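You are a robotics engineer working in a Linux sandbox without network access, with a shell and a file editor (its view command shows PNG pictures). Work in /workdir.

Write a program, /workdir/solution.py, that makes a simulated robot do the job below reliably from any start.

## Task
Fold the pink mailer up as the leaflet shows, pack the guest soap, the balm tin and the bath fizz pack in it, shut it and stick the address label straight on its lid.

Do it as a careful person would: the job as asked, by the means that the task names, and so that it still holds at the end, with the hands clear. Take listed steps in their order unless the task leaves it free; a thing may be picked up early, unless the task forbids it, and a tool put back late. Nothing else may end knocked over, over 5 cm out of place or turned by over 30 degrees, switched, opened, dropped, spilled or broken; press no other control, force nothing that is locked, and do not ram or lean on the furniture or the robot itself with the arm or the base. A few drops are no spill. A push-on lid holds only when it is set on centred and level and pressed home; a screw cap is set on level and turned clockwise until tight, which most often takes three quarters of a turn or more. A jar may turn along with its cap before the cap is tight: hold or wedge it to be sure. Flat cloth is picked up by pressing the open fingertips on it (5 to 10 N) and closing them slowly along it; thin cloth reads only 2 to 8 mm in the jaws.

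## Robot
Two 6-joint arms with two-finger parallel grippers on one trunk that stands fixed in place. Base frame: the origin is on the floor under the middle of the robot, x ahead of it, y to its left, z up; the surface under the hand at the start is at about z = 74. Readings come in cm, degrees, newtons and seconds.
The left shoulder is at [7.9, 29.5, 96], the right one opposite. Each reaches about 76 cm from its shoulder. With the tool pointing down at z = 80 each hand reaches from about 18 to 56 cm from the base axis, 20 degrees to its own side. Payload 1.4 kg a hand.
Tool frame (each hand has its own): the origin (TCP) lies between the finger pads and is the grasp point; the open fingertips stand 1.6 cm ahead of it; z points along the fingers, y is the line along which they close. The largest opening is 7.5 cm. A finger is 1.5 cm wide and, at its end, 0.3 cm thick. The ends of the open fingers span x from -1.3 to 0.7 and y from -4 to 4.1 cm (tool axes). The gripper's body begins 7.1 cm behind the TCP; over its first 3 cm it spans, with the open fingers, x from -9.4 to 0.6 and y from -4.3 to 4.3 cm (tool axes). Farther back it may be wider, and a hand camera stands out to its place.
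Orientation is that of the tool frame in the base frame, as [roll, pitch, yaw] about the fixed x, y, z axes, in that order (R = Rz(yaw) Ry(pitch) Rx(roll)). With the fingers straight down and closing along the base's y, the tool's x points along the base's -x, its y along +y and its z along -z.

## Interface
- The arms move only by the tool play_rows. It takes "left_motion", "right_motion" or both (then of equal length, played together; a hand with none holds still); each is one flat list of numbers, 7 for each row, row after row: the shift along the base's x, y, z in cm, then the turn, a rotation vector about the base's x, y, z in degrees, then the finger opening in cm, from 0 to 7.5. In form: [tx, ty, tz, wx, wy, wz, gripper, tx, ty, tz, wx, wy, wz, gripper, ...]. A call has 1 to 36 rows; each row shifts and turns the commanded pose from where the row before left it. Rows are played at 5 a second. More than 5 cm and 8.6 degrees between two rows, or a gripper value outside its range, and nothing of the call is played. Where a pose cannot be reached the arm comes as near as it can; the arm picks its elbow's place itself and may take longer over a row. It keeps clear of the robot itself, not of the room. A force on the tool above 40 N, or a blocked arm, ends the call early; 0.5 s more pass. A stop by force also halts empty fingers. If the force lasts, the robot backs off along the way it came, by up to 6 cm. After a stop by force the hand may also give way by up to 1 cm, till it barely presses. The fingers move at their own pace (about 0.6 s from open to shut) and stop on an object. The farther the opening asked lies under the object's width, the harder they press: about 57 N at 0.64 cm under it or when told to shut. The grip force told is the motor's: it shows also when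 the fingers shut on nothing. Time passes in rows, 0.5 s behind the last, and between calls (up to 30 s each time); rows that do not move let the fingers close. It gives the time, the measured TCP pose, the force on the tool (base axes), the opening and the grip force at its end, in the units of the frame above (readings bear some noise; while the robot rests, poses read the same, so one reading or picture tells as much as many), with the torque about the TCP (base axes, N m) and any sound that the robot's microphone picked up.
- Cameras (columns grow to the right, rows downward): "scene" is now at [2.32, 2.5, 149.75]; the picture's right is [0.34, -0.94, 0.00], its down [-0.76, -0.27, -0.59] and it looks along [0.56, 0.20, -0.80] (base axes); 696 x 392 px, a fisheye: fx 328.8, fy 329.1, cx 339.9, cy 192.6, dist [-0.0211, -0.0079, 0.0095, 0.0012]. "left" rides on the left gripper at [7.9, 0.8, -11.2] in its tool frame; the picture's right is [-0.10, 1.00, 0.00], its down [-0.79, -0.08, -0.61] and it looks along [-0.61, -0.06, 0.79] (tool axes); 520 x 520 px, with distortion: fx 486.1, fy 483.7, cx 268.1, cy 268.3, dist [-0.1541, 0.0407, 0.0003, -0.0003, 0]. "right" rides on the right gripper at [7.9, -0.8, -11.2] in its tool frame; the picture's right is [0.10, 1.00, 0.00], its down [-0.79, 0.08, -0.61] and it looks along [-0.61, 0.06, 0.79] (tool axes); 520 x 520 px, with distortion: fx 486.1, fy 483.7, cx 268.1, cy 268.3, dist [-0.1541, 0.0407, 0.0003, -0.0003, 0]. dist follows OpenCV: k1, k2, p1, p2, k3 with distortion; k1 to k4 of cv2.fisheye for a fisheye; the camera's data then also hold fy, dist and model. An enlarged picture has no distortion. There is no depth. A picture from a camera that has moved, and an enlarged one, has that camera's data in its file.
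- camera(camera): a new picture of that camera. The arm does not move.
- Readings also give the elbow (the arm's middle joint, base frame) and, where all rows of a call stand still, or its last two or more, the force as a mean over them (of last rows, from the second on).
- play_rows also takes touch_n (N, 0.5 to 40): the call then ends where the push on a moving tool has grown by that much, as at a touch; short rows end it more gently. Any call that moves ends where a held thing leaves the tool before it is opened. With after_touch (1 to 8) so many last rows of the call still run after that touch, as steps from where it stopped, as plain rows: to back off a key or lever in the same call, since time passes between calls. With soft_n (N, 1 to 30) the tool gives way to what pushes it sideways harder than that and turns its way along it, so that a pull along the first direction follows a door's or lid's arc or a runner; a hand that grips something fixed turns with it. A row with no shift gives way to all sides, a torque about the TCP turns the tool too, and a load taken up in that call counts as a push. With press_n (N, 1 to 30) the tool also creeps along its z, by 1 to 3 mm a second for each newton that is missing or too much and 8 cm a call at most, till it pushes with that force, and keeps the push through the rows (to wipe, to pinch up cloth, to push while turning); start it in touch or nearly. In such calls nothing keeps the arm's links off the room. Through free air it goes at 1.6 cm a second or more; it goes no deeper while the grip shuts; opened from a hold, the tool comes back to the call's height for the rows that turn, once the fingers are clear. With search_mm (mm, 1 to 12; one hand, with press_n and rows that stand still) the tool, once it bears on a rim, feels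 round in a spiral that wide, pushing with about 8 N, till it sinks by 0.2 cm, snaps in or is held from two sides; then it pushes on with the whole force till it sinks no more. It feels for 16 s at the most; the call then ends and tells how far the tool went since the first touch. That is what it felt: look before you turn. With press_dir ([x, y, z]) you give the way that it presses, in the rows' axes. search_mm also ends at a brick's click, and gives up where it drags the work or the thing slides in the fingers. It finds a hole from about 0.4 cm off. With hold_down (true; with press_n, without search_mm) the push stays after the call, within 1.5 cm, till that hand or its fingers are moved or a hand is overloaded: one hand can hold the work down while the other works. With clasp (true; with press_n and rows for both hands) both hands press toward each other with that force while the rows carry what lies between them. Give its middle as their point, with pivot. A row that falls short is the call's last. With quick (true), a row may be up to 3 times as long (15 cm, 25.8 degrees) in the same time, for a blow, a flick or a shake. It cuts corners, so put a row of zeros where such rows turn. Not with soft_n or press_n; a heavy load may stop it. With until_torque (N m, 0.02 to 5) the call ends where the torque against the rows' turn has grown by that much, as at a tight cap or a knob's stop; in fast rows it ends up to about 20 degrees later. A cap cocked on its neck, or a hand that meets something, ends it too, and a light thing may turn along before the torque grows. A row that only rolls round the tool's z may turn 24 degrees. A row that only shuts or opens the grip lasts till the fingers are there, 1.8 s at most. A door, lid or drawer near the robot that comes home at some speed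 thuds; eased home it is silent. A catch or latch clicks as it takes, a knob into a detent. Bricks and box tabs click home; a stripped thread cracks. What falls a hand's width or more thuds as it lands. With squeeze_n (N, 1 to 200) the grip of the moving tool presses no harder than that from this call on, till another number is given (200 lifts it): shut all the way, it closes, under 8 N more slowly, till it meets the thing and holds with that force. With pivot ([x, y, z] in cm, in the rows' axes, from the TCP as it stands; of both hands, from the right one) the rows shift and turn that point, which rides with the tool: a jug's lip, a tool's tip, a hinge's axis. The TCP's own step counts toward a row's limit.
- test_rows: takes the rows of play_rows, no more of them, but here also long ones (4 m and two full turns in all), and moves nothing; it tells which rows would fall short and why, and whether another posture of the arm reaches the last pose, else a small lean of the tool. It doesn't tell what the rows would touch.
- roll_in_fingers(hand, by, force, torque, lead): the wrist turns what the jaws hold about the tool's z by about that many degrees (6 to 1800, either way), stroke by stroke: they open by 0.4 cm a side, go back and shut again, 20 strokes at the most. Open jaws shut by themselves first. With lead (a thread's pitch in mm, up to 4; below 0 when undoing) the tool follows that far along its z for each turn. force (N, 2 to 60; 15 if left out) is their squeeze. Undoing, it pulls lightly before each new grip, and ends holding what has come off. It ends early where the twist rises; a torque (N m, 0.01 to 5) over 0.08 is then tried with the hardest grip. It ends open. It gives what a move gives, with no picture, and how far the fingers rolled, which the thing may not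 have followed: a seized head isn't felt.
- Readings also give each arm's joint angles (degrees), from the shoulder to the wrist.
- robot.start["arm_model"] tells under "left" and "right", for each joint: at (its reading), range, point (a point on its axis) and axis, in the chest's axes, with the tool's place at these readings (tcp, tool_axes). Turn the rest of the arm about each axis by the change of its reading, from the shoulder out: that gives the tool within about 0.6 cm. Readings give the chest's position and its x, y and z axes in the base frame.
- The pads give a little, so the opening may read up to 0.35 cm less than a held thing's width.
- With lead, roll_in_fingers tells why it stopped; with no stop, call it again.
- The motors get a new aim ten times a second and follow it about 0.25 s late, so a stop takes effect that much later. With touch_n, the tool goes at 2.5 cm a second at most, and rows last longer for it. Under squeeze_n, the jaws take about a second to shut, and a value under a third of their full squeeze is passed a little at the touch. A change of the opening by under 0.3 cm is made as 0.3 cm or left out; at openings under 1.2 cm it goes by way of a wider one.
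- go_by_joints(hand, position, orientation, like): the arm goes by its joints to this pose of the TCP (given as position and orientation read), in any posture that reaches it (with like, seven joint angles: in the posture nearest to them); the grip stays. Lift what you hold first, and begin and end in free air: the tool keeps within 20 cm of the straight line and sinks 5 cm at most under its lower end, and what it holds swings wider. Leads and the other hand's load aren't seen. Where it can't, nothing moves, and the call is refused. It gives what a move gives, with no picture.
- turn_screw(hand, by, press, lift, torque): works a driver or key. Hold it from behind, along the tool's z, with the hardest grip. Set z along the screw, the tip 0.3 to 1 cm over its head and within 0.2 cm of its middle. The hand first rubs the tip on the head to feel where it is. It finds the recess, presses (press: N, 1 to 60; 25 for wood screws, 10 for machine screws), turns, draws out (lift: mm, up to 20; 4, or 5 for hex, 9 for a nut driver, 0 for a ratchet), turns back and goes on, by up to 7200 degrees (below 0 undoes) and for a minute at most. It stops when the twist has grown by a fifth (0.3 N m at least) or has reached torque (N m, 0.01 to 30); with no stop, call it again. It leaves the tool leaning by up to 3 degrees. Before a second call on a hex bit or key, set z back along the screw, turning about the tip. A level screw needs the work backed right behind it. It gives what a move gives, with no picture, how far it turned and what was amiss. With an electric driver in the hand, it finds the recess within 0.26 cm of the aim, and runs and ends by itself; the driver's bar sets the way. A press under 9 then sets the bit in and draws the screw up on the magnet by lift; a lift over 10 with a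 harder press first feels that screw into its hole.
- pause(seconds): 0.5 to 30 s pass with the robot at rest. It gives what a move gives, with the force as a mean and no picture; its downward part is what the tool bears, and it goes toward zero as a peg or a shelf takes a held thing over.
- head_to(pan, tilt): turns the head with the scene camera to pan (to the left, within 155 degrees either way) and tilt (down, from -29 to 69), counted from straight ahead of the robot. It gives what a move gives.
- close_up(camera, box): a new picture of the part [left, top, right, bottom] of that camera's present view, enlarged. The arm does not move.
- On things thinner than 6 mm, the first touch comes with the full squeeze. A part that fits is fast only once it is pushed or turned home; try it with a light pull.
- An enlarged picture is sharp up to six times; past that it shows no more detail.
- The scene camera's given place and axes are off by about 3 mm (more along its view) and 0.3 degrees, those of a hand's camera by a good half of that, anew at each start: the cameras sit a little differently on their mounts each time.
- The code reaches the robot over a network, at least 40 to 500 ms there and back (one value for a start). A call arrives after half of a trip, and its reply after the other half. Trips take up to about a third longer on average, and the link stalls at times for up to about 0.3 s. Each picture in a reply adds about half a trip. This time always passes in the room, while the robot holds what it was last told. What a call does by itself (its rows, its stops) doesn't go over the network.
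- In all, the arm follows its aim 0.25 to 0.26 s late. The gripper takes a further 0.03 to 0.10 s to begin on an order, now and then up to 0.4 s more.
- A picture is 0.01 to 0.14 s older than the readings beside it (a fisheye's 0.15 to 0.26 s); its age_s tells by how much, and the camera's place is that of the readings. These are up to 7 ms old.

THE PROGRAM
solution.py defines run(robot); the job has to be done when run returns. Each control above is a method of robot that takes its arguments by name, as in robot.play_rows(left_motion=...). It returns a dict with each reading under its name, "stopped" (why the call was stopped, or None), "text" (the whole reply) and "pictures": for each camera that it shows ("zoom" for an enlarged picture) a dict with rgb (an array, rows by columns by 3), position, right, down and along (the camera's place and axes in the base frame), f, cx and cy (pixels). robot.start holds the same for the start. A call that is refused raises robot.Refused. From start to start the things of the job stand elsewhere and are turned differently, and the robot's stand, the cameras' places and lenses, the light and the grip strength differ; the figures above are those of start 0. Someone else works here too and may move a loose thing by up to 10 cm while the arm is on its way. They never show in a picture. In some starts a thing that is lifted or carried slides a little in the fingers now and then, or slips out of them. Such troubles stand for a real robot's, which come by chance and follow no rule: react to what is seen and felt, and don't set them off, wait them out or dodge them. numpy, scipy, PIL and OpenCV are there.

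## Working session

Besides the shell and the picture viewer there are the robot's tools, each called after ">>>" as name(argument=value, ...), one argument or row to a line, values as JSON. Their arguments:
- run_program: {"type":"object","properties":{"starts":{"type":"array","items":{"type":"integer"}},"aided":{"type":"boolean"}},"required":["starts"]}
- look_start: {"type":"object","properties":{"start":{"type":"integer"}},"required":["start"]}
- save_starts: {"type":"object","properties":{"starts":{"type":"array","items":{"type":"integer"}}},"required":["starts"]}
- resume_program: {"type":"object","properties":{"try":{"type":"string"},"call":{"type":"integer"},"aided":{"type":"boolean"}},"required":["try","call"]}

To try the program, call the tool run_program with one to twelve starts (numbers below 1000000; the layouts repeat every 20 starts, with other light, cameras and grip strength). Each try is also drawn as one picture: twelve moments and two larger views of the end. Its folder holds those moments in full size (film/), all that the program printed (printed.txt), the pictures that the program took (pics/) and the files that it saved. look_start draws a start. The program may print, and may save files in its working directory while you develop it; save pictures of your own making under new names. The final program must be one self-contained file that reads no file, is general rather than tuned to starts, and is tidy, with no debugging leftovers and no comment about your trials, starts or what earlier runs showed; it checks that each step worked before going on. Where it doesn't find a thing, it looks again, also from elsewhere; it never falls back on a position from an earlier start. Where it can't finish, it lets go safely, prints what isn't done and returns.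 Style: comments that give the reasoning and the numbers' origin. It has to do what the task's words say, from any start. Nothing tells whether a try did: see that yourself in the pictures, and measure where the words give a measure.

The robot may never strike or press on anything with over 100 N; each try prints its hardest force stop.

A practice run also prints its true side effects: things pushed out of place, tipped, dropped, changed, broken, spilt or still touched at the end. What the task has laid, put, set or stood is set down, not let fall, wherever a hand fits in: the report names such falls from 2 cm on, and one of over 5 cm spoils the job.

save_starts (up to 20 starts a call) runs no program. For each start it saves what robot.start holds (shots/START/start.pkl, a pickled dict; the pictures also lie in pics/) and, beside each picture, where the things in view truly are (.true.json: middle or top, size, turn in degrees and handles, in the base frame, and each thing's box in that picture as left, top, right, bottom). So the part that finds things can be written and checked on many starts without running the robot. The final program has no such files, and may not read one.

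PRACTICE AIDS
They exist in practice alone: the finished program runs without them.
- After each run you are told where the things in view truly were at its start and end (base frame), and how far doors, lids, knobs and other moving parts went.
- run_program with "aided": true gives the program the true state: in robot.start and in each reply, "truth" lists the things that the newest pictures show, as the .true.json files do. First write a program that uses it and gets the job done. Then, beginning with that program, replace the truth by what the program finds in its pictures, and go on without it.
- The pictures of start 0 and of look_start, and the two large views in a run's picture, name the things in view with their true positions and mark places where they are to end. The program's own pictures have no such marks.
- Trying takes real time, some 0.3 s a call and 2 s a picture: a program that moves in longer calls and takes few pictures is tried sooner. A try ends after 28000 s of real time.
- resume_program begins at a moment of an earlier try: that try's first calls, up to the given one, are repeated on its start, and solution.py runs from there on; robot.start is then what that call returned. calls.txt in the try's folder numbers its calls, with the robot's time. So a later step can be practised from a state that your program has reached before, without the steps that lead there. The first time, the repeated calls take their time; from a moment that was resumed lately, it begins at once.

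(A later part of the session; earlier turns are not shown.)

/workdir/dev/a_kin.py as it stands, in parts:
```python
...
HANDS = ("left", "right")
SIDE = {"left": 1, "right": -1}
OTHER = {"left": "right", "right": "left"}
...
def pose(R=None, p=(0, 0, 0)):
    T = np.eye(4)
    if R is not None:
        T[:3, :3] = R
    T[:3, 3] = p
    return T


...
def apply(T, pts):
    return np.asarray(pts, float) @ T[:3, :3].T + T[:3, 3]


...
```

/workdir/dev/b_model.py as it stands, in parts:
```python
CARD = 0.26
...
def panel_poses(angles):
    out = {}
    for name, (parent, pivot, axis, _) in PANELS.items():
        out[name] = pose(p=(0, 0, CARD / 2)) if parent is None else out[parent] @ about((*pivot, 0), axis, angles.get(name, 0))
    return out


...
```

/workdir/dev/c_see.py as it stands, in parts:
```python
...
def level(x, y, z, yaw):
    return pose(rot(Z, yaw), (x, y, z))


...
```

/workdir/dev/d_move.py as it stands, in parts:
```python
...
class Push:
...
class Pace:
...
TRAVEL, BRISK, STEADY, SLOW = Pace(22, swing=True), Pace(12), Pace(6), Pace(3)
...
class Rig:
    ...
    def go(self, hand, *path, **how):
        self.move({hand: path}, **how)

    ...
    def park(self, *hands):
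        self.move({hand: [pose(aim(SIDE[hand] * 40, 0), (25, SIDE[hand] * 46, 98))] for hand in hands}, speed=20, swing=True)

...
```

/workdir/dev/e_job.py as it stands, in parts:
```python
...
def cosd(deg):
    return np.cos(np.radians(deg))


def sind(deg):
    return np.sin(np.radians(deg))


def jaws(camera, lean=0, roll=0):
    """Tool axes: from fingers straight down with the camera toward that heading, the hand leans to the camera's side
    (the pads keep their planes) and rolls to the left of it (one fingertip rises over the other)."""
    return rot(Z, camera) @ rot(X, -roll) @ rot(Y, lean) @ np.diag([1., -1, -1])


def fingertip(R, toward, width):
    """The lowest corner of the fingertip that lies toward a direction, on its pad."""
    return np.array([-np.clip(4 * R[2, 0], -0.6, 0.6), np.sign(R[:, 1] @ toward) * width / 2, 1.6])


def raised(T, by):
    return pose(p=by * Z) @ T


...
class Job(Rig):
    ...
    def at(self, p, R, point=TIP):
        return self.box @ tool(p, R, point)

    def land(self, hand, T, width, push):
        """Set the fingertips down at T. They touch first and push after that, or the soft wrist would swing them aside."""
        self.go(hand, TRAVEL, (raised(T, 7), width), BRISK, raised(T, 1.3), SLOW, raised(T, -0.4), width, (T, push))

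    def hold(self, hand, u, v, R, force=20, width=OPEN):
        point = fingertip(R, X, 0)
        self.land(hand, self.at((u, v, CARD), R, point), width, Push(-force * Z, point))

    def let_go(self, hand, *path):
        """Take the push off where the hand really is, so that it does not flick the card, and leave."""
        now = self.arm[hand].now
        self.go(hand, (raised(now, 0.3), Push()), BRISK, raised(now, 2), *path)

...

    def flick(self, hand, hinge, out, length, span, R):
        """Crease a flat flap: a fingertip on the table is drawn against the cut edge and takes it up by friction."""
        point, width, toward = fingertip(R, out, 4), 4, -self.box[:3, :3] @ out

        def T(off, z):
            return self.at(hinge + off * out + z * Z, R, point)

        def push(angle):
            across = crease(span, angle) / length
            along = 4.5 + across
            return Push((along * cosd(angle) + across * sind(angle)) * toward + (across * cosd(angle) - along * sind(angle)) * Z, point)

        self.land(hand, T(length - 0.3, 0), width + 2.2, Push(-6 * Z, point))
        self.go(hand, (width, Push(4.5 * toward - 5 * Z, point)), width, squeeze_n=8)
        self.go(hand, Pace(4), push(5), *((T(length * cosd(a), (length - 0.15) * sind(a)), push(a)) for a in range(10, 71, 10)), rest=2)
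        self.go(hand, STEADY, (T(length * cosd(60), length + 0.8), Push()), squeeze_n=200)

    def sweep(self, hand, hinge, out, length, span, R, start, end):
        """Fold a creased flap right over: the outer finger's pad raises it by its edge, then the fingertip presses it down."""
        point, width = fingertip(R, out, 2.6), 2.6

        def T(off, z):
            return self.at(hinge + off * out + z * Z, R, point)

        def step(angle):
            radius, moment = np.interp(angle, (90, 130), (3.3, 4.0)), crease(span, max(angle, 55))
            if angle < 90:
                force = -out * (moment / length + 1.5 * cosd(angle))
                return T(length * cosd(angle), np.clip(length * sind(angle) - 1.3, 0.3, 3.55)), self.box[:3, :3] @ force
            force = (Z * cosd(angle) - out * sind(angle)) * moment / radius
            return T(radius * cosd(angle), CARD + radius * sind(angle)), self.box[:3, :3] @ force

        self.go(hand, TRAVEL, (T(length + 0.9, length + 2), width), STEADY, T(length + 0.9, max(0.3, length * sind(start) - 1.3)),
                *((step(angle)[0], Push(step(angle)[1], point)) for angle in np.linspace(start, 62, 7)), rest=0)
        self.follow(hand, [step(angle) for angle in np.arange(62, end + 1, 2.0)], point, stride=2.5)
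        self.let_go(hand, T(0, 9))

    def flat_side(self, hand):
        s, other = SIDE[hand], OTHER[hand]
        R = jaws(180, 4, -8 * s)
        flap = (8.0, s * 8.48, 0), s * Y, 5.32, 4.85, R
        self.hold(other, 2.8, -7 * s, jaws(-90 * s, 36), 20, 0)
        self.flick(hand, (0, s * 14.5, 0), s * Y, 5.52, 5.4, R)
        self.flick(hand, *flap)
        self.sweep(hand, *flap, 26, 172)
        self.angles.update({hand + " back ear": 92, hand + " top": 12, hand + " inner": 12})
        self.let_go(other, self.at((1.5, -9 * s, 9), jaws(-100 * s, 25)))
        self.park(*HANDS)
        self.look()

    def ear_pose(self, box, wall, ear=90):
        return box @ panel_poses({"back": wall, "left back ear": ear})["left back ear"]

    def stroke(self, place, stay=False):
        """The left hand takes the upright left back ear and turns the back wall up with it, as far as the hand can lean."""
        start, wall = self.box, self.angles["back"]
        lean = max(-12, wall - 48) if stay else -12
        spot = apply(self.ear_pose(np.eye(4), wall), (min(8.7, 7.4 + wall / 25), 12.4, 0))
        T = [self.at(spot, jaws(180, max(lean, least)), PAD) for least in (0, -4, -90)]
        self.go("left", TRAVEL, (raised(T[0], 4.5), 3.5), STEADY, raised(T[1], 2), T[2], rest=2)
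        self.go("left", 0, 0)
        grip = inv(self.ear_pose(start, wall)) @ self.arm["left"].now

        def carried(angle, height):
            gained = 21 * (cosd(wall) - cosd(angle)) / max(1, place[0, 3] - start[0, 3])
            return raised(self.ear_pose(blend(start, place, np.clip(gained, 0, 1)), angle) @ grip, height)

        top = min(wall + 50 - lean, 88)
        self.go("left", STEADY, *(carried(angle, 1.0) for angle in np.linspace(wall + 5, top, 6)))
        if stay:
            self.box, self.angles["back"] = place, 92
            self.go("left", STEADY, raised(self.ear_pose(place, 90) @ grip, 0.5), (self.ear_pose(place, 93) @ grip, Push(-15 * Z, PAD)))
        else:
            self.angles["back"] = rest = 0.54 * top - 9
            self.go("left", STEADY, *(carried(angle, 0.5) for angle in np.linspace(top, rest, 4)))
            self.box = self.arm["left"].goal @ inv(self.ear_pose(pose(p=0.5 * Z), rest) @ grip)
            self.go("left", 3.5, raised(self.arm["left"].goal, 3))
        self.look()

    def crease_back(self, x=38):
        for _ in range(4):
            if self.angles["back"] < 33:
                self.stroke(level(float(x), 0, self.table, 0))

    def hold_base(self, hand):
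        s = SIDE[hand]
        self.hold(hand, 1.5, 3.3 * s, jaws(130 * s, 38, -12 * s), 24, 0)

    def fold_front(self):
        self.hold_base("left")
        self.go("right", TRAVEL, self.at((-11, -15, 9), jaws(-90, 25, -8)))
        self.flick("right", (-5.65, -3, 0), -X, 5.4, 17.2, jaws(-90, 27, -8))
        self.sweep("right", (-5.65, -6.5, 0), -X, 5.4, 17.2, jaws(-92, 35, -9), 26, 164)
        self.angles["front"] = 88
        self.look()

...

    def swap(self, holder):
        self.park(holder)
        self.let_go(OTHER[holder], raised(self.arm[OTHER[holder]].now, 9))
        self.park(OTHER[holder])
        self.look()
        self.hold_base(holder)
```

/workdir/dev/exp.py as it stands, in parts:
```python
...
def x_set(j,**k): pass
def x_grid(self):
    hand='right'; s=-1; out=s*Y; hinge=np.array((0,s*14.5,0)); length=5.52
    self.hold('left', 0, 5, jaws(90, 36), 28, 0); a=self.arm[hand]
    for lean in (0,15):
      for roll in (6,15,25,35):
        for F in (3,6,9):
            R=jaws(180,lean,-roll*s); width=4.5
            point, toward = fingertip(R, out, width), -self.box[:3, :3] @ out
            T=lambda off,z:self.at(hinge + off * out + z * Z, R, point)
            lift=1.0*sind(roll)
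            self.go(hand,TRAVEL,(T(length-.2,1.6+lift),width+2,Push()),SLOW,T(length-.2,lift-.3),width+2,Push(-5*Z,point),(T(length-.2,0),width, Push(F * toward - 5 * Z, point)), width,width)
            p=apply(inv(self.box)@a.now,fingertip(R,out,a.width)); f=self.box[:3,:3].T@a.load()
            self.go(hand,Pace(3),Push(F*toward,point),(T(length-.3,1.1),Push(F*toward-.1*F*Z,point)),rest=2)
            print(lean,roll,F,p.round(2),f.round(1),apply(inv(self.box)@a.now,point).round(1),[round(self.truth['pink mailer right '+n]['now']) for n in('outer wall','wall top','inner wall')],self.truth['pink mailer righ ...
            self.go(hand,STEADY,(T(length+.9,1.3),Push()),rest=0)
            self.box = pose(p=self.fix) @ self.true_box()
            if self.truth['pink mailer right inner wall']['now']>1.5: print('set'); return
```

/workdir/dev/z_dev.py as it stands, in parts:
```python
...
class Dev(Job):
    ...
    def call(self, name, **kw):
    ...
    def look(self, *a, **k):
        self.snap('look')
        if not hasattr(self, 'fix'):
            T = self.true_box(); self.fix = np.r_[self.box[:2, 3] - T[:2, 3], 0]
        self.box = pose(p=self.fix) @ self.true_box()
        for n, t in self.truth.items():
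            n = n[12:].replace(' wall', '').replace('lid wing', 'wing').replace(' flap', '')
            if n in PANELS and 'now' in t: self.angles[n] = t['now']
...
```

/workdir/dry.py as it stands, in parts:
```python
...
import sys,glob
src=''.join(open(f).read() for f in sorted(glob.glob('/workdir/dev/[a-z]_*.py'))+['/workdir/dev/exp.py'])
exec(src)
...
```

```bash
cd /workdir && ./L 1 1 400 70
```

```text
runs/053_start11
0 6 3 [ -0.37 -20.29  -0.02] [ 0.5  3.5 -2.3] [ -0.5 -20.    0.9] [4, 2, 1] True
0 6 6 [ -0.34 -19.83  -0.02] [ 0.5  5.6 -2.7] [ -0.4 -19.8   1. ] [4, 3, 3] True
0 6 9 [ -0.19 -19.75   0.01] [ 0.5  8.6 -3.4] [ -0.3 -19.6   1.2] [3, 5, 4] True
0 15 3 [ -0.51 -19.94   0.06] [ 0.8  2.6 -2.3] [ -0.6 -19.8   1.2] [5, 3, 2] True
0 15 6 [ -0.63 -19.92   0.08] [ 1.   5.5 -2.5] [ -0.7 -19.8   1. ] [4, 3, 2] True
0 15 9 [ -0.27 -19.75   0.08] [ 0.3  8.5 -3.8] [ -0.4 -19.7   1. ] [3, 3, 3] True
0 25 3 [ -0.5  -19.85   0.07] [ 0.7  2.2 -2.7] [ -0.6 -19.9   1.1] [4, 2, 2] True
0 25 6 [ -0.38 -19.94   0.11] [ 0.7  5.6 -3.2] [ -0.5 -19.9   1. ] [4, 3, 2] True
0 25 9 [ -0.34 -19.87   0.13] [ 0.6  7.9 -1.6] [ -0.5 -19.8   1.2] [3, 4, 3] True
0 35 3 [ -0.59 -20.03   0.09] [ 0.6  3.3 -4.7] [ -0.6 -19.9   1.1] [4, 2, 2] True
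0 35 6 [ -0.63 -20.     0.1 ] [ 0.9  5.1 -2.2] [ -0.7 -19.9   1. ] [3, 2, 2] True
0 35 9 [ -0.37 -18.98   0.15] [-0.   5.1 -2. ] [ -0.5 -18.3   1.7] [10, 8, 7] True
15 6 3 [ -0.56 -20.49   0.01] [ 0.9  3.8 -8.6] [ -0.8 -19.9   0.9] [4, 2, 1] True
15 6 6 [ -0.72 -19.84   0.02] [ 0.9  5.6 -5.6] [ -0.8 -19.8   1. ] [3, 2, 2] True
15 6 9 [ -0.56 -19.7    0.06] [ 0.8  8.2 -5.4] [ -0.6 -19.7   1. ] [3, 4, 3] True
15 15 3 [ -0.87 -19.89   0.08] [ 1.   2.8 -4.9] [ -0.9 -19.9   1. ] [4, 2, 2] True
15 15 6 [ -0.6  -20.62   0.06] [ 0.2  6.8 -2.6] [ -0.7 -19.8   1. ] [4, 2, 2] True
15 15 9 [ -0.59 -20.18   0.11] [ 0.4  8.9 -2.1] [ -0.7 -19.6   1. ] [3, 3, 3] True
   !! 131 ['stops so far: 1, the hardest at 40 N', 'stopped in row 10 (right hand): the force on the tool passed its limit at 40 N (the readings are from after the stop); the commanded pose is now the measured one']
   !! 132 ['stops so far: 1, the hardest at 40 N']
   !! 133 ['stops so far: 1, the hardest at 40 N']
" + str(reply["stopped"] or short and short[2]))
<run_path>.Failed: a move ended early: stopped in row 10 (right hand): the force on the tool passed its limit at 40 N (the readings are from after the stop); the commanded pose is now the measured one

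134 snap fail 171 box[ 0.5 -0.3 0.1] 0/0 LBe=89 RBe~92
```

```bash
cd /workdir && python3 - <<'EOF'
s=open('dev/exp.py').read()
s=s[:s.index("def x_grid")]+'''def trace(self,hand,hinge,out,length,R,F=6,steps=(12,24,36,50,62)):
    hinge=np.array(hinge); width=4.5; a=self.arm[hand]
    point, toward = fingertip(R, out, width), -self.box[:3, :3] @ out
    T=lambda off,z:self.at(hinge + off * out + z * Z, R, point)
    self.land(hand, T(length - 0.2, 0.1), width + 2.2, Push(-5 * Z, point))
    self.go(hand,(T(length-.2,0),width, Push(F * toward - 4 * Z, point)), width,width)
    self.go(hand,Push(F*toward,point),rest=0)
    for t in steps:
        self.go(hand,Pace(3),(T(length*cosd(t)-.2,(length-.15)*sind(t)),Push(F*cosd(t)*toward-.8*F*sind(t)*Z,point)),rest=0)
    self.go(hand, STEADY, (T(length * cosd(60), length + 0.8), Push()))
def x_tr(self):
    self.hold('left', 0, 5, jaws(90, 36), 28, 0)
    trace(self,'right',(0,-14.5,0),-Y,5.52,jaws(180,4,8))
def x_tf(self):
    self.hold_base('left')
    self.go("right", TRAVEL, self.at((-11, -15, 9), jaws(-90, 25, -8)))
    trace(self,'right',(-5.65,-3,0),-X,5.4,jaws(-90,20,-18))
    trace(self,'right',(0,-14.5,0),-Y,5.52,jaws(180,4,8))
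'''
open('dev/exp.py','w').write(s)
EOF
./B "x_v x_tf" 052_start11/ck_crease_back.pkl 2>&1 | tail -2
```

```text
   x_tf t=254 cmd trunk=3.0[4]@90 trunk=3.3[4]@90 stuff=-0.3[5, 0]@99
resume at call 87
```

>>> resume_program(
  try="052_start11",
  call=87,
  aided=true,
)

```text
start 11: the program ran to its end; ended at 252 s after 20 calls; force stops 0; side effects: gift box is still touched; picture: runs/054_start11/film.png
truly, at the start (base frame, cm): pink mailer middle [33.3, 1.5, 74.1], turned -95.0 degrees; guest soap middle [45.3, 34.4, 75.9], turned -127.0 degrees; pink mailer inside top [33.7, 1.5, 74.3], turned -95.0 degrees; balm tin middle [51.6, 29.7, 75.8], turned -127.0 degrees; bath fizz pack middle [57.8, 25.0, 76.0], turned -127.0 degrees; address label middle [50.7, -42.9, 81.5], turned -78.0 degrees; pink mailer right outer wall middle [32.3, -9.9, 74.1], turned to -0.0 degrees (shut 90.0, open 0.0); pink mailer right wall top middle [32.1, -12.9, 74.1], turned to 0.0 degrees (shut 90.0, open 0.0); pink mailer right inner wall middle [31.8, -15.8, 74.1], turned to 0.0 degrees (shut 90.0, open 0.0); pink mailer right front ear middle [24.2, -8.7, 74.1], turned to -0.0 degrees (shut 90.0, open 0.0); pink mailer right back ear middle [40.5, -10.1, 74.1], turned to 0.0 degrees (shut 90.0, open 0.0); pink mailer front wall middle [25.1, 2.3, 74.1], turned to -0.0 degrees (shut 90.0, open 0.0); pink mailer back wall middle [41.6, 0.8, 74.1], turned to -0.0 degrees (shut 90.0, open 0.0); pink mailer right lid wing middle [49.0, -9.5, 74.1], turned to 0.0 degrees (shut 90.0, open 0.0); pink mailer lid middle [49.7, 0.1, 74.1], turned to -0.0 degrees (shut 90.0, open 0.0); pink mailer left outer wall middle [34.3, 13.0, 74.1], turned to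 -0.0 degrees (shut 90.0, open 0.0)
truly, at the end (base frame, cm): pink mailer middle [37.3, -1.0, 74.1], turned -90.0 degrees; guest soap middle [45.3, 34.4, 75.9], turned -127.0 degrees; pink mailer inside top [37.7, -1.0, 74.3], turned -90.0 degrees; balm tin middle [51.6, 29.7, 75.8], turned -127.0 degrees; bath fizz pack middle [57.8, 25.0, 76.0], turned -127.0 degrees; address label middle [50.7, -42.9, 81.5], turned -78.0 degrees; pink mailer left back ear middle [43.5, 7.6, 77.6], turned to 86.5 degrees (shut 90.0, open 0.0); pink mailer back wall middle [45.1, -1.0, 75.7], turned to 35.8 degrees (shut 90.0, open 0.0); pink mailer left outer wall middle [37.2, 10.5, 74.2], turned to 0.2 degrees (shut 90.0, open 0.0); pink mailer right wall top middle [37.3, -15.5, 74.2], turned to 1.6 degrees (shut 90.0, open 0.0); pink mailer right inner wall middle [37.3, -18.4, 74.2], turned to -0.9 degrees (shut 90.0, open 0.0); pink mailer right outer wall middle [37.3, -12.5, 74.2], turned to 0.3 degrees (shut 90.0, open 0.0); pink mailer right back ear middle [43.5, -9.4, 77.6], turned to 91.4 degrees (shut 90.0, open 0.0); pink mailer left wall top middle [37.2, 13.5, 74.2], turned to 0.0 degrees (shut 90.0, open 0.0); pink mailer front wall middle [29.0, -1.0, 74.2], turned to 0.0 degrees (shut 90.0, open 0.0); pink mailer left front ear middle [29.1, 9.9, 74.2], turned to 1.3 degrees (shut 90.0, open 0.0)
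truly, parts that move: pink mailer right outer wall turns from 90 (shut) to 0 (open) degrees: -0 at the start, -0 to 7.4 on the way, 0.3 at the end; pink mailer right wall top turns from 90 (shut) to 0 (open) degrees: 0 at the start, -0.3 to 17.2 on the way, 1.6 at the end; pink mailer right inner wall turns from 90 (shut) to 0 (open) degrees: 0 at the start, -0.9 to 14.6 on the way, -0.9 at the end; pink mailer right front ear turns from 90 (shut) to 0 (open) degrees: -0 at the start, -0 to 0.8 on the way, 0.8 at the end; pink mailer right back ear turns from 90 (shut) to 0 (open) degrees: 0 at the start, 0 to 91.4 on the way, 91.4 at the end; pink mailer front wall turns from 90 (shut) to 0 (open) degrees: -0 at the start, -0 to 1.4 on the way, 0 at the end; pink mailer back wall turns from 90 (shut) to 0 (open) degrees: -0 at the start, -0 to 83.2 on the way, 35.8 at the end; pink mailer right lid wing turns from 90 (shut) to 0 (open) degrees: 0 at the start, 0 to 0 on the way, 0 at the end
```

```bash
cd /workdir && ./L 1 1 400 70 | sed 's/B=36 LBe=86 RBe=91//'
```

```text
runs/054_start11
== x_v done: call 87 t 215.8
88 l[ 0.6 3.7 -0.4] e[-0.9 0.4 -0.6] f[ 0.8 -0.1 -22.9] w0.0/42 box[ 0.4 -0.5 0.1] 0/0 
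89 r[-11.2 -14.9 8.8] e[-0.2 0.1 -0.2] f[-0.4 -1.4 4.4] w2.6/0 box[ 0.4 -0.5 0.1] 0/0 
90 r[-11.8 -4. -0.7] e[-1. -1. -0.8] f[ 1.1 0.5 -4.8] w6.7/0 box[ 0.4 -0.5 0.1] 0/0 
91 r[-11.9 -4.3 -0.7] e[-1.1 -1.3 -0.7] f[ 8.2 1.6 -7.9] w4.7/8 box[ 0.4 -0.5 0.1] 0/0 
92 r[-11.9 -4.2 -0.6] e[-1. -1.2 -0.6] f[ 8.4 1.8 -4.2] w4.7/8 box[ 0.4 -0.5 0.1] 0/0 
93 r[-12. -4.3 -0.2] e[-1.3 -1.3 -1.3] f[ 7.1 0.2 -0.7] w4.6/4 box[ 0.4 -0.5 0.1] 0/0 
94 r[-8.4 -2.4 3.3] e[2. 0.6 1.1] f[ 2.5 0.6 -1.3] w4.5/0 box[ 0.4 -0.5 0.1] 0/0 
95 r[-7.8 -2.6 3.6] e[2. 0.4 0.6] f[ 0.7 -0.6 -0.6] w4.5/0 box[ 0.4 -0.5 0.1] 0/0 
96 r[-7.5 -3.1 4.1] e[ 1.5 -0.1 0.1] f[ 0.2 -0.4 -0.8] w4.5/0 box[ 0.4 -0.5 0.1] 0/0 
97 r[-7.1 -3.2 4.5] e[ 0.9 -0.2 -0.1] f[ 0.9 0.2 -3.1] w4.5/0 box[ 0.4 -0.4 0.1] 0/0 
98 r[-5.8 -2.5 7.3] e[ 0.5 -0.1 0.2] f[ 0.6 1.3 -3.4] w4.5/0 box[ 0.4 -0.4 0.1] 0/0 
99 r[ -0.3 -19.8 0.1] e[-0.3 0. 0. ] f[ 0.4 -0.2 -3.9] w6.7/0 box[ 0.4 -0.4 0.1] 0/0 
100 r[ -0.4 -19.7 0.2] e[-0.4 0.1 0.2] f[ 0.5 5.6 -3. ] w4.5/2 box[ 0.4 -0.4 0.1] 0/0 
101 r[ -0.3 -19.7 0.2] e[-0.3 0.1 0.2] f[0.5 5.6 0.7] w4.5/2 box[ 0.4 -0.4 0.1] 0/0 
102 r[ -0.4 -19.8 0.8] e[-0.4 -0.1 -0.3] f[0.1 5.7 1.7] w4.5/3 box[ 0.4 -0.4 0.1] 0/0  Ro=3
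103 r[ -0.4 -19.7 1.9] e[-0.4 -0.3 -0.3] f[-0. 5.9 -0. ] w4.5/3 box[ 0.4 -0.4 0.1] 0/0  Ri=6 Ro=4 Rt=7
104 r[ -0.4 -19.4 2.7] e[-0.4 -0.6 -0.4] f[-0.1 5.7 -0. ] w4.5/3 box[ 0.4 -0.4 0.1] 0/0  Ri=10 Ro=4 Rt=11
105 r[ -0.4 -19. 3.6] e[-0.4 -1.2 -0.5] f[-0.2 5.7 -0.9] w4.5/3 box[ 0.4 -0.4 0.1] 0/0  Ri=13 Ro=7 Rt=13
106 r[ -0.4 -18.6 4.1] e[-0.4 -1.8 -0.6] f[-0.3 5.7 -0.9] w4.5/2 box[ 0.4 -0.4 0.1] 0/0  Ri=15 Ro=7 Rt=17
107 r[ 0.6 -15.6 6.7] e[ 0.3 -0.6 0.1] f[-0.3 1.1 0.9] w4.5/0 box[ 0.4 -0.4 0.1] 0/0 
== x_tf done: call 107 t 252.2
```

```bash
cd /workdir
python3 - <<'EOF'
s=open('dev/exp.py').read()
s=s[:s.index("def trace")]
open('dev/exp.py','w').write(s)
s=open('dev/e_job.py').read()
a=s.index("    def flick("); b=s.index("    def sweep(")
s=s[:a]+'''    def flick(self, hand, spot, out, R, turns):
        """Crease a flat flap: a fingertip on the table is drawn against the cut edge and takes it up by friction.
        turns gives the angles to reach; its last panel bears the spot."""
        point, panel = fingertip(R, out, 4.2), list(turns)[-1]

        def step(share):
            F = panel_poses({name: share * angle for name, angle in turns.items()})[panel]
            return self.at(apply(F, (*spot, -CARD / 2) - 0.2 * out), R, point), Push((self.box @ F)[:3, :3] @ (share * Z - 5 * out), point)

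        T, push = step(0)
        self.land(hand, T, 6.6, Push(-5 * Z, point))
        self.go(hand, (4.2, Push(push.force[:3] - 4 * Z, point)), 4.2, rest=0)
        self.go(hand, Pace(4), push, *map(step, np.linspace(0.12, 1, 8)), rest=2)
        self.go(hand, STEADY, (raised(step(0.85)[0], 1.5), Push()), rest=0)

'''+s[b:]
a=s.index("    def flat_side("); b=s.index("    def ear_pose(")
s=s[:a]+'''    def fold_back_ear(self, hand):
        s, other = SIDE[hand], OTHER[hand]
        R = jaws(180, 4, -8 * s)
        self.hold(other, 2.8, -7 * s, jaws(-90 * s, 36), 20, 0)
        self.flick(hand, (8, s * 13.8), s * Y, R, {hand + " back ear": 70})
        self.sweep(hand, (8.0, s * 8.48, 0), s * Y, 5.32, 4.85, R, 26, 172)
        self.angles[hand + " back ear"] = 92
        self.let_go(other, self.at((1.5, -9 * s, 9), jaws(-100 * s, 25)))
        self.park(*HANDS)
        self.look()

'''+s[b:]
s=s.replace("def crease_back(self, x=38)","def crease_back(self, x=41)")
s=s.replace('self.flick("right", (-5.65, -3, 0), -X, 5.4, 17.2, jaws(-90, 27, -8))','self.flick("right", (-11.05, -3), -X, jaws(-90, 24, -14), {"front": 70})')
s=s.replace('''            gained = 21 * (cosd(wall) - cosd(angle)) / max(1, place[0, 3] - start[0, 3])
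''','''            gained = 21 * (cosd(wall) - cosd(angle)) / max(1, place[0, 3] - start[0, 3])
''')
s=s.replace('''            self.go("left", STEADY, *(carried(angle, 0.5) for angle in np.linspace(top, rest, 4)))
''','''            if rest > 33:
                start = place
            self.go("left", STEADY, *(carried(angle, 0.5) for angle in np.linspace(top, rest, 4)))
''')
a=s.index("    def swap(")
s=s[:a]+'''    def crease_side(self, hand):
        s = SIDE[hand]
        self.flick(hand, (0, s * 20.02), s * Y, jaws(180, 4 if self.angles["back"] < 60 else 30, -7 * s), {hand + " outer": 20, hand + " top": 34, hand + " inner": 34})
        self.angles.update({hand + " outer": 2, hand + " top": 14, hand + " inner": 14})
        self.park(hand)
        self.look()

    def stand_back(self, x=41):
        self.let_go("left", raised(self.arm["left"].now, 9))
        self.look()
        self.stroke(level(float(x), 0, self.table, 0), stay=True)

    def roll_side(self, hand):
        s = SIDE[hand]
        _, edge, height = apply(panel_poses(self.angles)[hand + " inner"], (0, s * 20.02, 0)) * (1, s, 1)

        def step(out, z, roll, width, inward=0, up=0):
            R = jaws(180, 35, -s * roll)
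            point = fingertip(R, -s * Y, width)
            return self.at((-0.3, s * out, z), R, point), width, Push(self.box[:3, :3] @ (0, -s * inward, up), point)

        low = max(0.7, height - 2.2)
        self.go(hand, TRAVEL, step(edge + 2, height + 3, 22, 0), STEADY, step(edge + 1.5, low, 22, 0), step(edge, low + 0.3, 26, 0, 1))
        for w in ((17.6, 3.8, 32, 0, 1), (13.9, 6.9, 38, 2, 1), (11.4, 7.8, 38, 4.2, 1), (9.25, 7.8, 38, 4.2, 1), (6.9, 7.1, 38, 4.2, 1.5),
                  (5.6, 6.1, 35, 4.2, 2, -1), (5.8, 4.5, 20, 3.5, 2, -1.5), (6.2, 2.9, 8, 2.8, 1, -2), (6.5, 2.0, 0, 2.5, 0, -2), (8.5, 2, 0, 0, 0, -3)):
            self.go(hand, step(*w), rest=0)
            self.call("camera", camera=OTHER[hand])  #dev
        self.go(hand, 0, 0)
        self.angles.update({hand + " outer": 90, hand + " top": 90, hand + " inner": 90})
        self.look()
'''
open('dev/e_job.py','w').write(s)
EOF
./B "crease_back x_v fold_front fold_front_ear:right crease_side:right stand_back roll_side:right" 052_start11/ck_flat_side_right.pkl 2>&1 | tail -12
```

```text
(40.2, -1, 3) crease_back t=216 card=-1.1[1, 9]@83
   x_v t=216 
   fold_front t=244 hands=2.2[6, 5]@96 card=0.9[2, 9]@86
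   fold_front_ear:right t=256 card=-1.2[0, 14]@103 stuff=1.3[9, 0]@99
   crease_side:right t=270 stuff=0.4[5, 0]@104
   stand_back FAILED the left hand cannot reach [46.2  8.5 79.5] [-24.  83.  14.  93.  -4. -24.]
resume at call 75
```

```bash
cd /workdir && python3 - <<'EOF'
s=open('dev/e_job.py').read()
s=s.replace('''        self.let_go("left", raised(self.arm["left"].now, 9))
        self.look()
        self.stroke(''','''        arm, nearer = self.arm["left"], pose(p=min(0, 36 - self.box[0, 3]) * X)
        self.box = nearer @ self.box
        self.go("left", Push(-8 * Z), nearer @ arm.goal)
        self.let_go("left", raised(arm.now, 9))
        self.look()
        self.stroke(''')
open('dev/e_job.py','w').write(s)
EOF
./B "crease_back x_v fold_front fold_front_ear:right crease_side:right stand_back roll_side:right" 052_start11/ck_flat_side_right.pkl 2>&1 | tail -3
```

```text
   stand_back t=285 cmd trunk=3.7[9]@114 card=-1.0[2, 9]@109
   roll_side:right t=303 hands=1.8[11, 11]@132 card=-0.3[0, 14]@136 stuff=-1.7[6, 0]@115
resume at call 75
```

>>> resume_program(
  try="052_start11",
  call=75,
  aided=true,
)

```text
start 11: the program ran to its end; ended at 216 s after 13 calls; force stops 0; side effects: none; picture: runs/055_start11/film.png
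truly, at the start (base frame, cm): pink mailer middle [33.3, 1.5, 74.1], turned -95.0 degrees; guest soap middle [45.3, 34.4, 75.9], turned -127.0 degrees; pink mailer inside top [33.7, 1.5, 74.3], turned -95.0 degrees; balm tin middle [51.6, 29.7, 75.8], turned -127.0 degrees; bath fizz pack middle [57.8, 25.0, 76.0], turned -127.0 degrees; address label middle [50.7, -42.9, 81.5], turned -78.0 degrees; pink mailer right outer wall middle [32.3, -9.9, 74.1], turned to -0.0 degrees (shut 90.0, open 0.0); pink mailer right wall top middle [32.1, -12.9, 74.1], turned to 0.0 degrees (shut 90.0, open 0.0); pink mailer right inner wall middle [31.8, -15.8, 74.1], turned to 0.0 degrees (shut 90.0, open 0.0); pink mailer right front ear middle [24.2, -8.7, 74.1], turned to -0.0 degrees (shut 90.0, open 0.0); pink mailer right back ear middle [40.5, -10.1, 74.1], turned to 0.0 degrees (shut 90.0, open 0.0); pink mailer front wall middle [25.1, 2.3, 74.1], turned to -0.0 degrees (shut 90.0, open 0.0); pink mailer back wall middle [41.6, 0.8, 74.1], turned to -0.0 degrees (shut 90.0, open 0.0); pink mailer right lid wing middle [49.0, -9.5, 74.1], turned to 0.0 degrees (shut 90.0, open 0.0); pink mailer lid middle [49.7, 0.1, 74.1], turned to -0.0 degrees (shut 90.0, open 0.0); pink mailer left outer wall middle [34.3, 13.0, 74.1], turned to -0.0 degrees (shut 90.0, open 0.0)
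truly, at the end (base frame, cm): pink mailer middle [39.5, -1.0, 74.2], turned -90.0 degrees; guest soap middle [45.3, 34.4, 75.9], turned -127.0 degrees; pink mailer inside top [39.9, -1.0, 74.3], turned -90.0 degrees; balm tin middle [51.6, 29.7, 75.8], turned -127.0 degrees; bath fizz pack middle [57.8, 25.0, 76.0], turned -127.0 degrees; address label middle [50.7, -42.9, 81.5], turned -78.0 degrees; pink mailer left back ear middle [46.5, 7.6, 77.4], turned to 87.5 degrees (shut 90.0, open 0.0); pink mailer left lid wing middle [55.2, 8.6, 78.5], turned to 0.0 degrees (shut 90.0, open 0.0); pink mailer left outer wall middle [39.6, 10.5, 74.2], turned to 0.2 degrees (shut 90.0, open 0.0); pink mailer back wall middle [47.6, -1.0, 75.2], turned to 24.0 degrees (shut 90.0, open 0.0); pink mailer left wall top middle [39.6, 13.5, 74.2], turned to -0.2 degrees (shut 90.0, open 0.0); pink mailer lid middle [55.0, -1.0, 78.5], turned to -0.7 degrees (shut 90.0, open 0.0); pink mailer left inner wall middle [39.6, 16.5, 74.2], turned to -0.1 degrees (shut 90.0, open 0.0); pink mailer left front ear middle [31.4, 10.1, 74.2], turned to 0.7 degrees (shut 90.0, open 0.0); pink mailer right back ear middle [46.4, -9.4, 77.4], turned to 91.4 degrees (shut 90.0, open 0.0); pink mailer tuck flap middle [62.2, -1.1, 81.6], turned to 0.0 degrees (shut 90.0, open 0.0)
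truly, parts that move: pink mailer right outer wall turns from 90 (shut) to 0 (open) degrees: -0 at the start, -0 to 0.6 on the way, 0.6 at the end; pink mailer right wall top turns from 90 (shut) to 0 (open) degrees: 0 at the start, -0.3 to 0 on the way, -0.3 at the end; pink mailer right inner wall turns from 90 (shut) to 0 (open) degrees: 0 at the start, -0.2 to 0 on the way, -0.2 at the end; pink mailer right front ear turns from 90 (shut) to 0 (open) degrees: -0 at the start, -0 to -0 on the way, 0 at the end; pink mailer right back ear turns from 90 (shut) to 0 (open) degrees: 0 at the start, 0 to 91.8 on the way, 91.4 at the end; pink mailer front wall turns from 90 (shut) to 0 (open) degrees: -0 at the start, -0 to 1.8 on the way, 1.2 at the end; pink mailer back wall turns from 90 (shut) to 0 (open) degrees: -0 at the start, -0 to 58.7 on the way, 24 at the end; pink mailer right lid wing turns from 90 (shut) to 0 (open) degrees: 0 at the start, 0 to 0 on the way, 0 at the end
```

```bash
cd /workdir && ./L 1 1 400 90 | sed 's/B.3[56] //; s/LBe.8[67] //'; ls runs/055*/pics/*.png | tail -40 | xargs -n1 basename | tr '\n' ' '; cat L
```

```text
runs/055_start11
81 snap look 112 box[ 0.4 -0.8 0.1] 0/0 B=24 RBe=92
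87 snap look 119 box[-1.5 -1. 0.2] -0/0 B=24 LBe=88 RBe=91
^^^^^^^^^^^^^^^^^^^^^^^^
  File "solution.py", line 450, in sampled
    raise Failed(f"the {hand} hand cannot reach {goal[:3, 3].round(1)} {end.round()}")
<run_path>.Failed: the left hand cannot reach [45.2  7.8 79.2] [-25.  82.  17.  92.  -5. -25.]

88 snap fail 120 box[ 0.4 -0.4 0.2] 0/0 B=24 LBe=88 RBe=91
105_zoom.png 112_zoom.png 119_zoom.png 120_zoom.png #!/bin/bash
# L [n pics] [cols] [width] : log of the last run and a montage of its last pictures
cd /workdir; d=$(ls -d runs/* | sort -V | tail -1); echo $d; cut -c1-230 $d/log.txt | tail -${4:-70}
python3 mont.py pics/m.png ${2:-3} ${3:-440} $(ls $d/pics/*.png | sort -V | tail -${1:-6})
```

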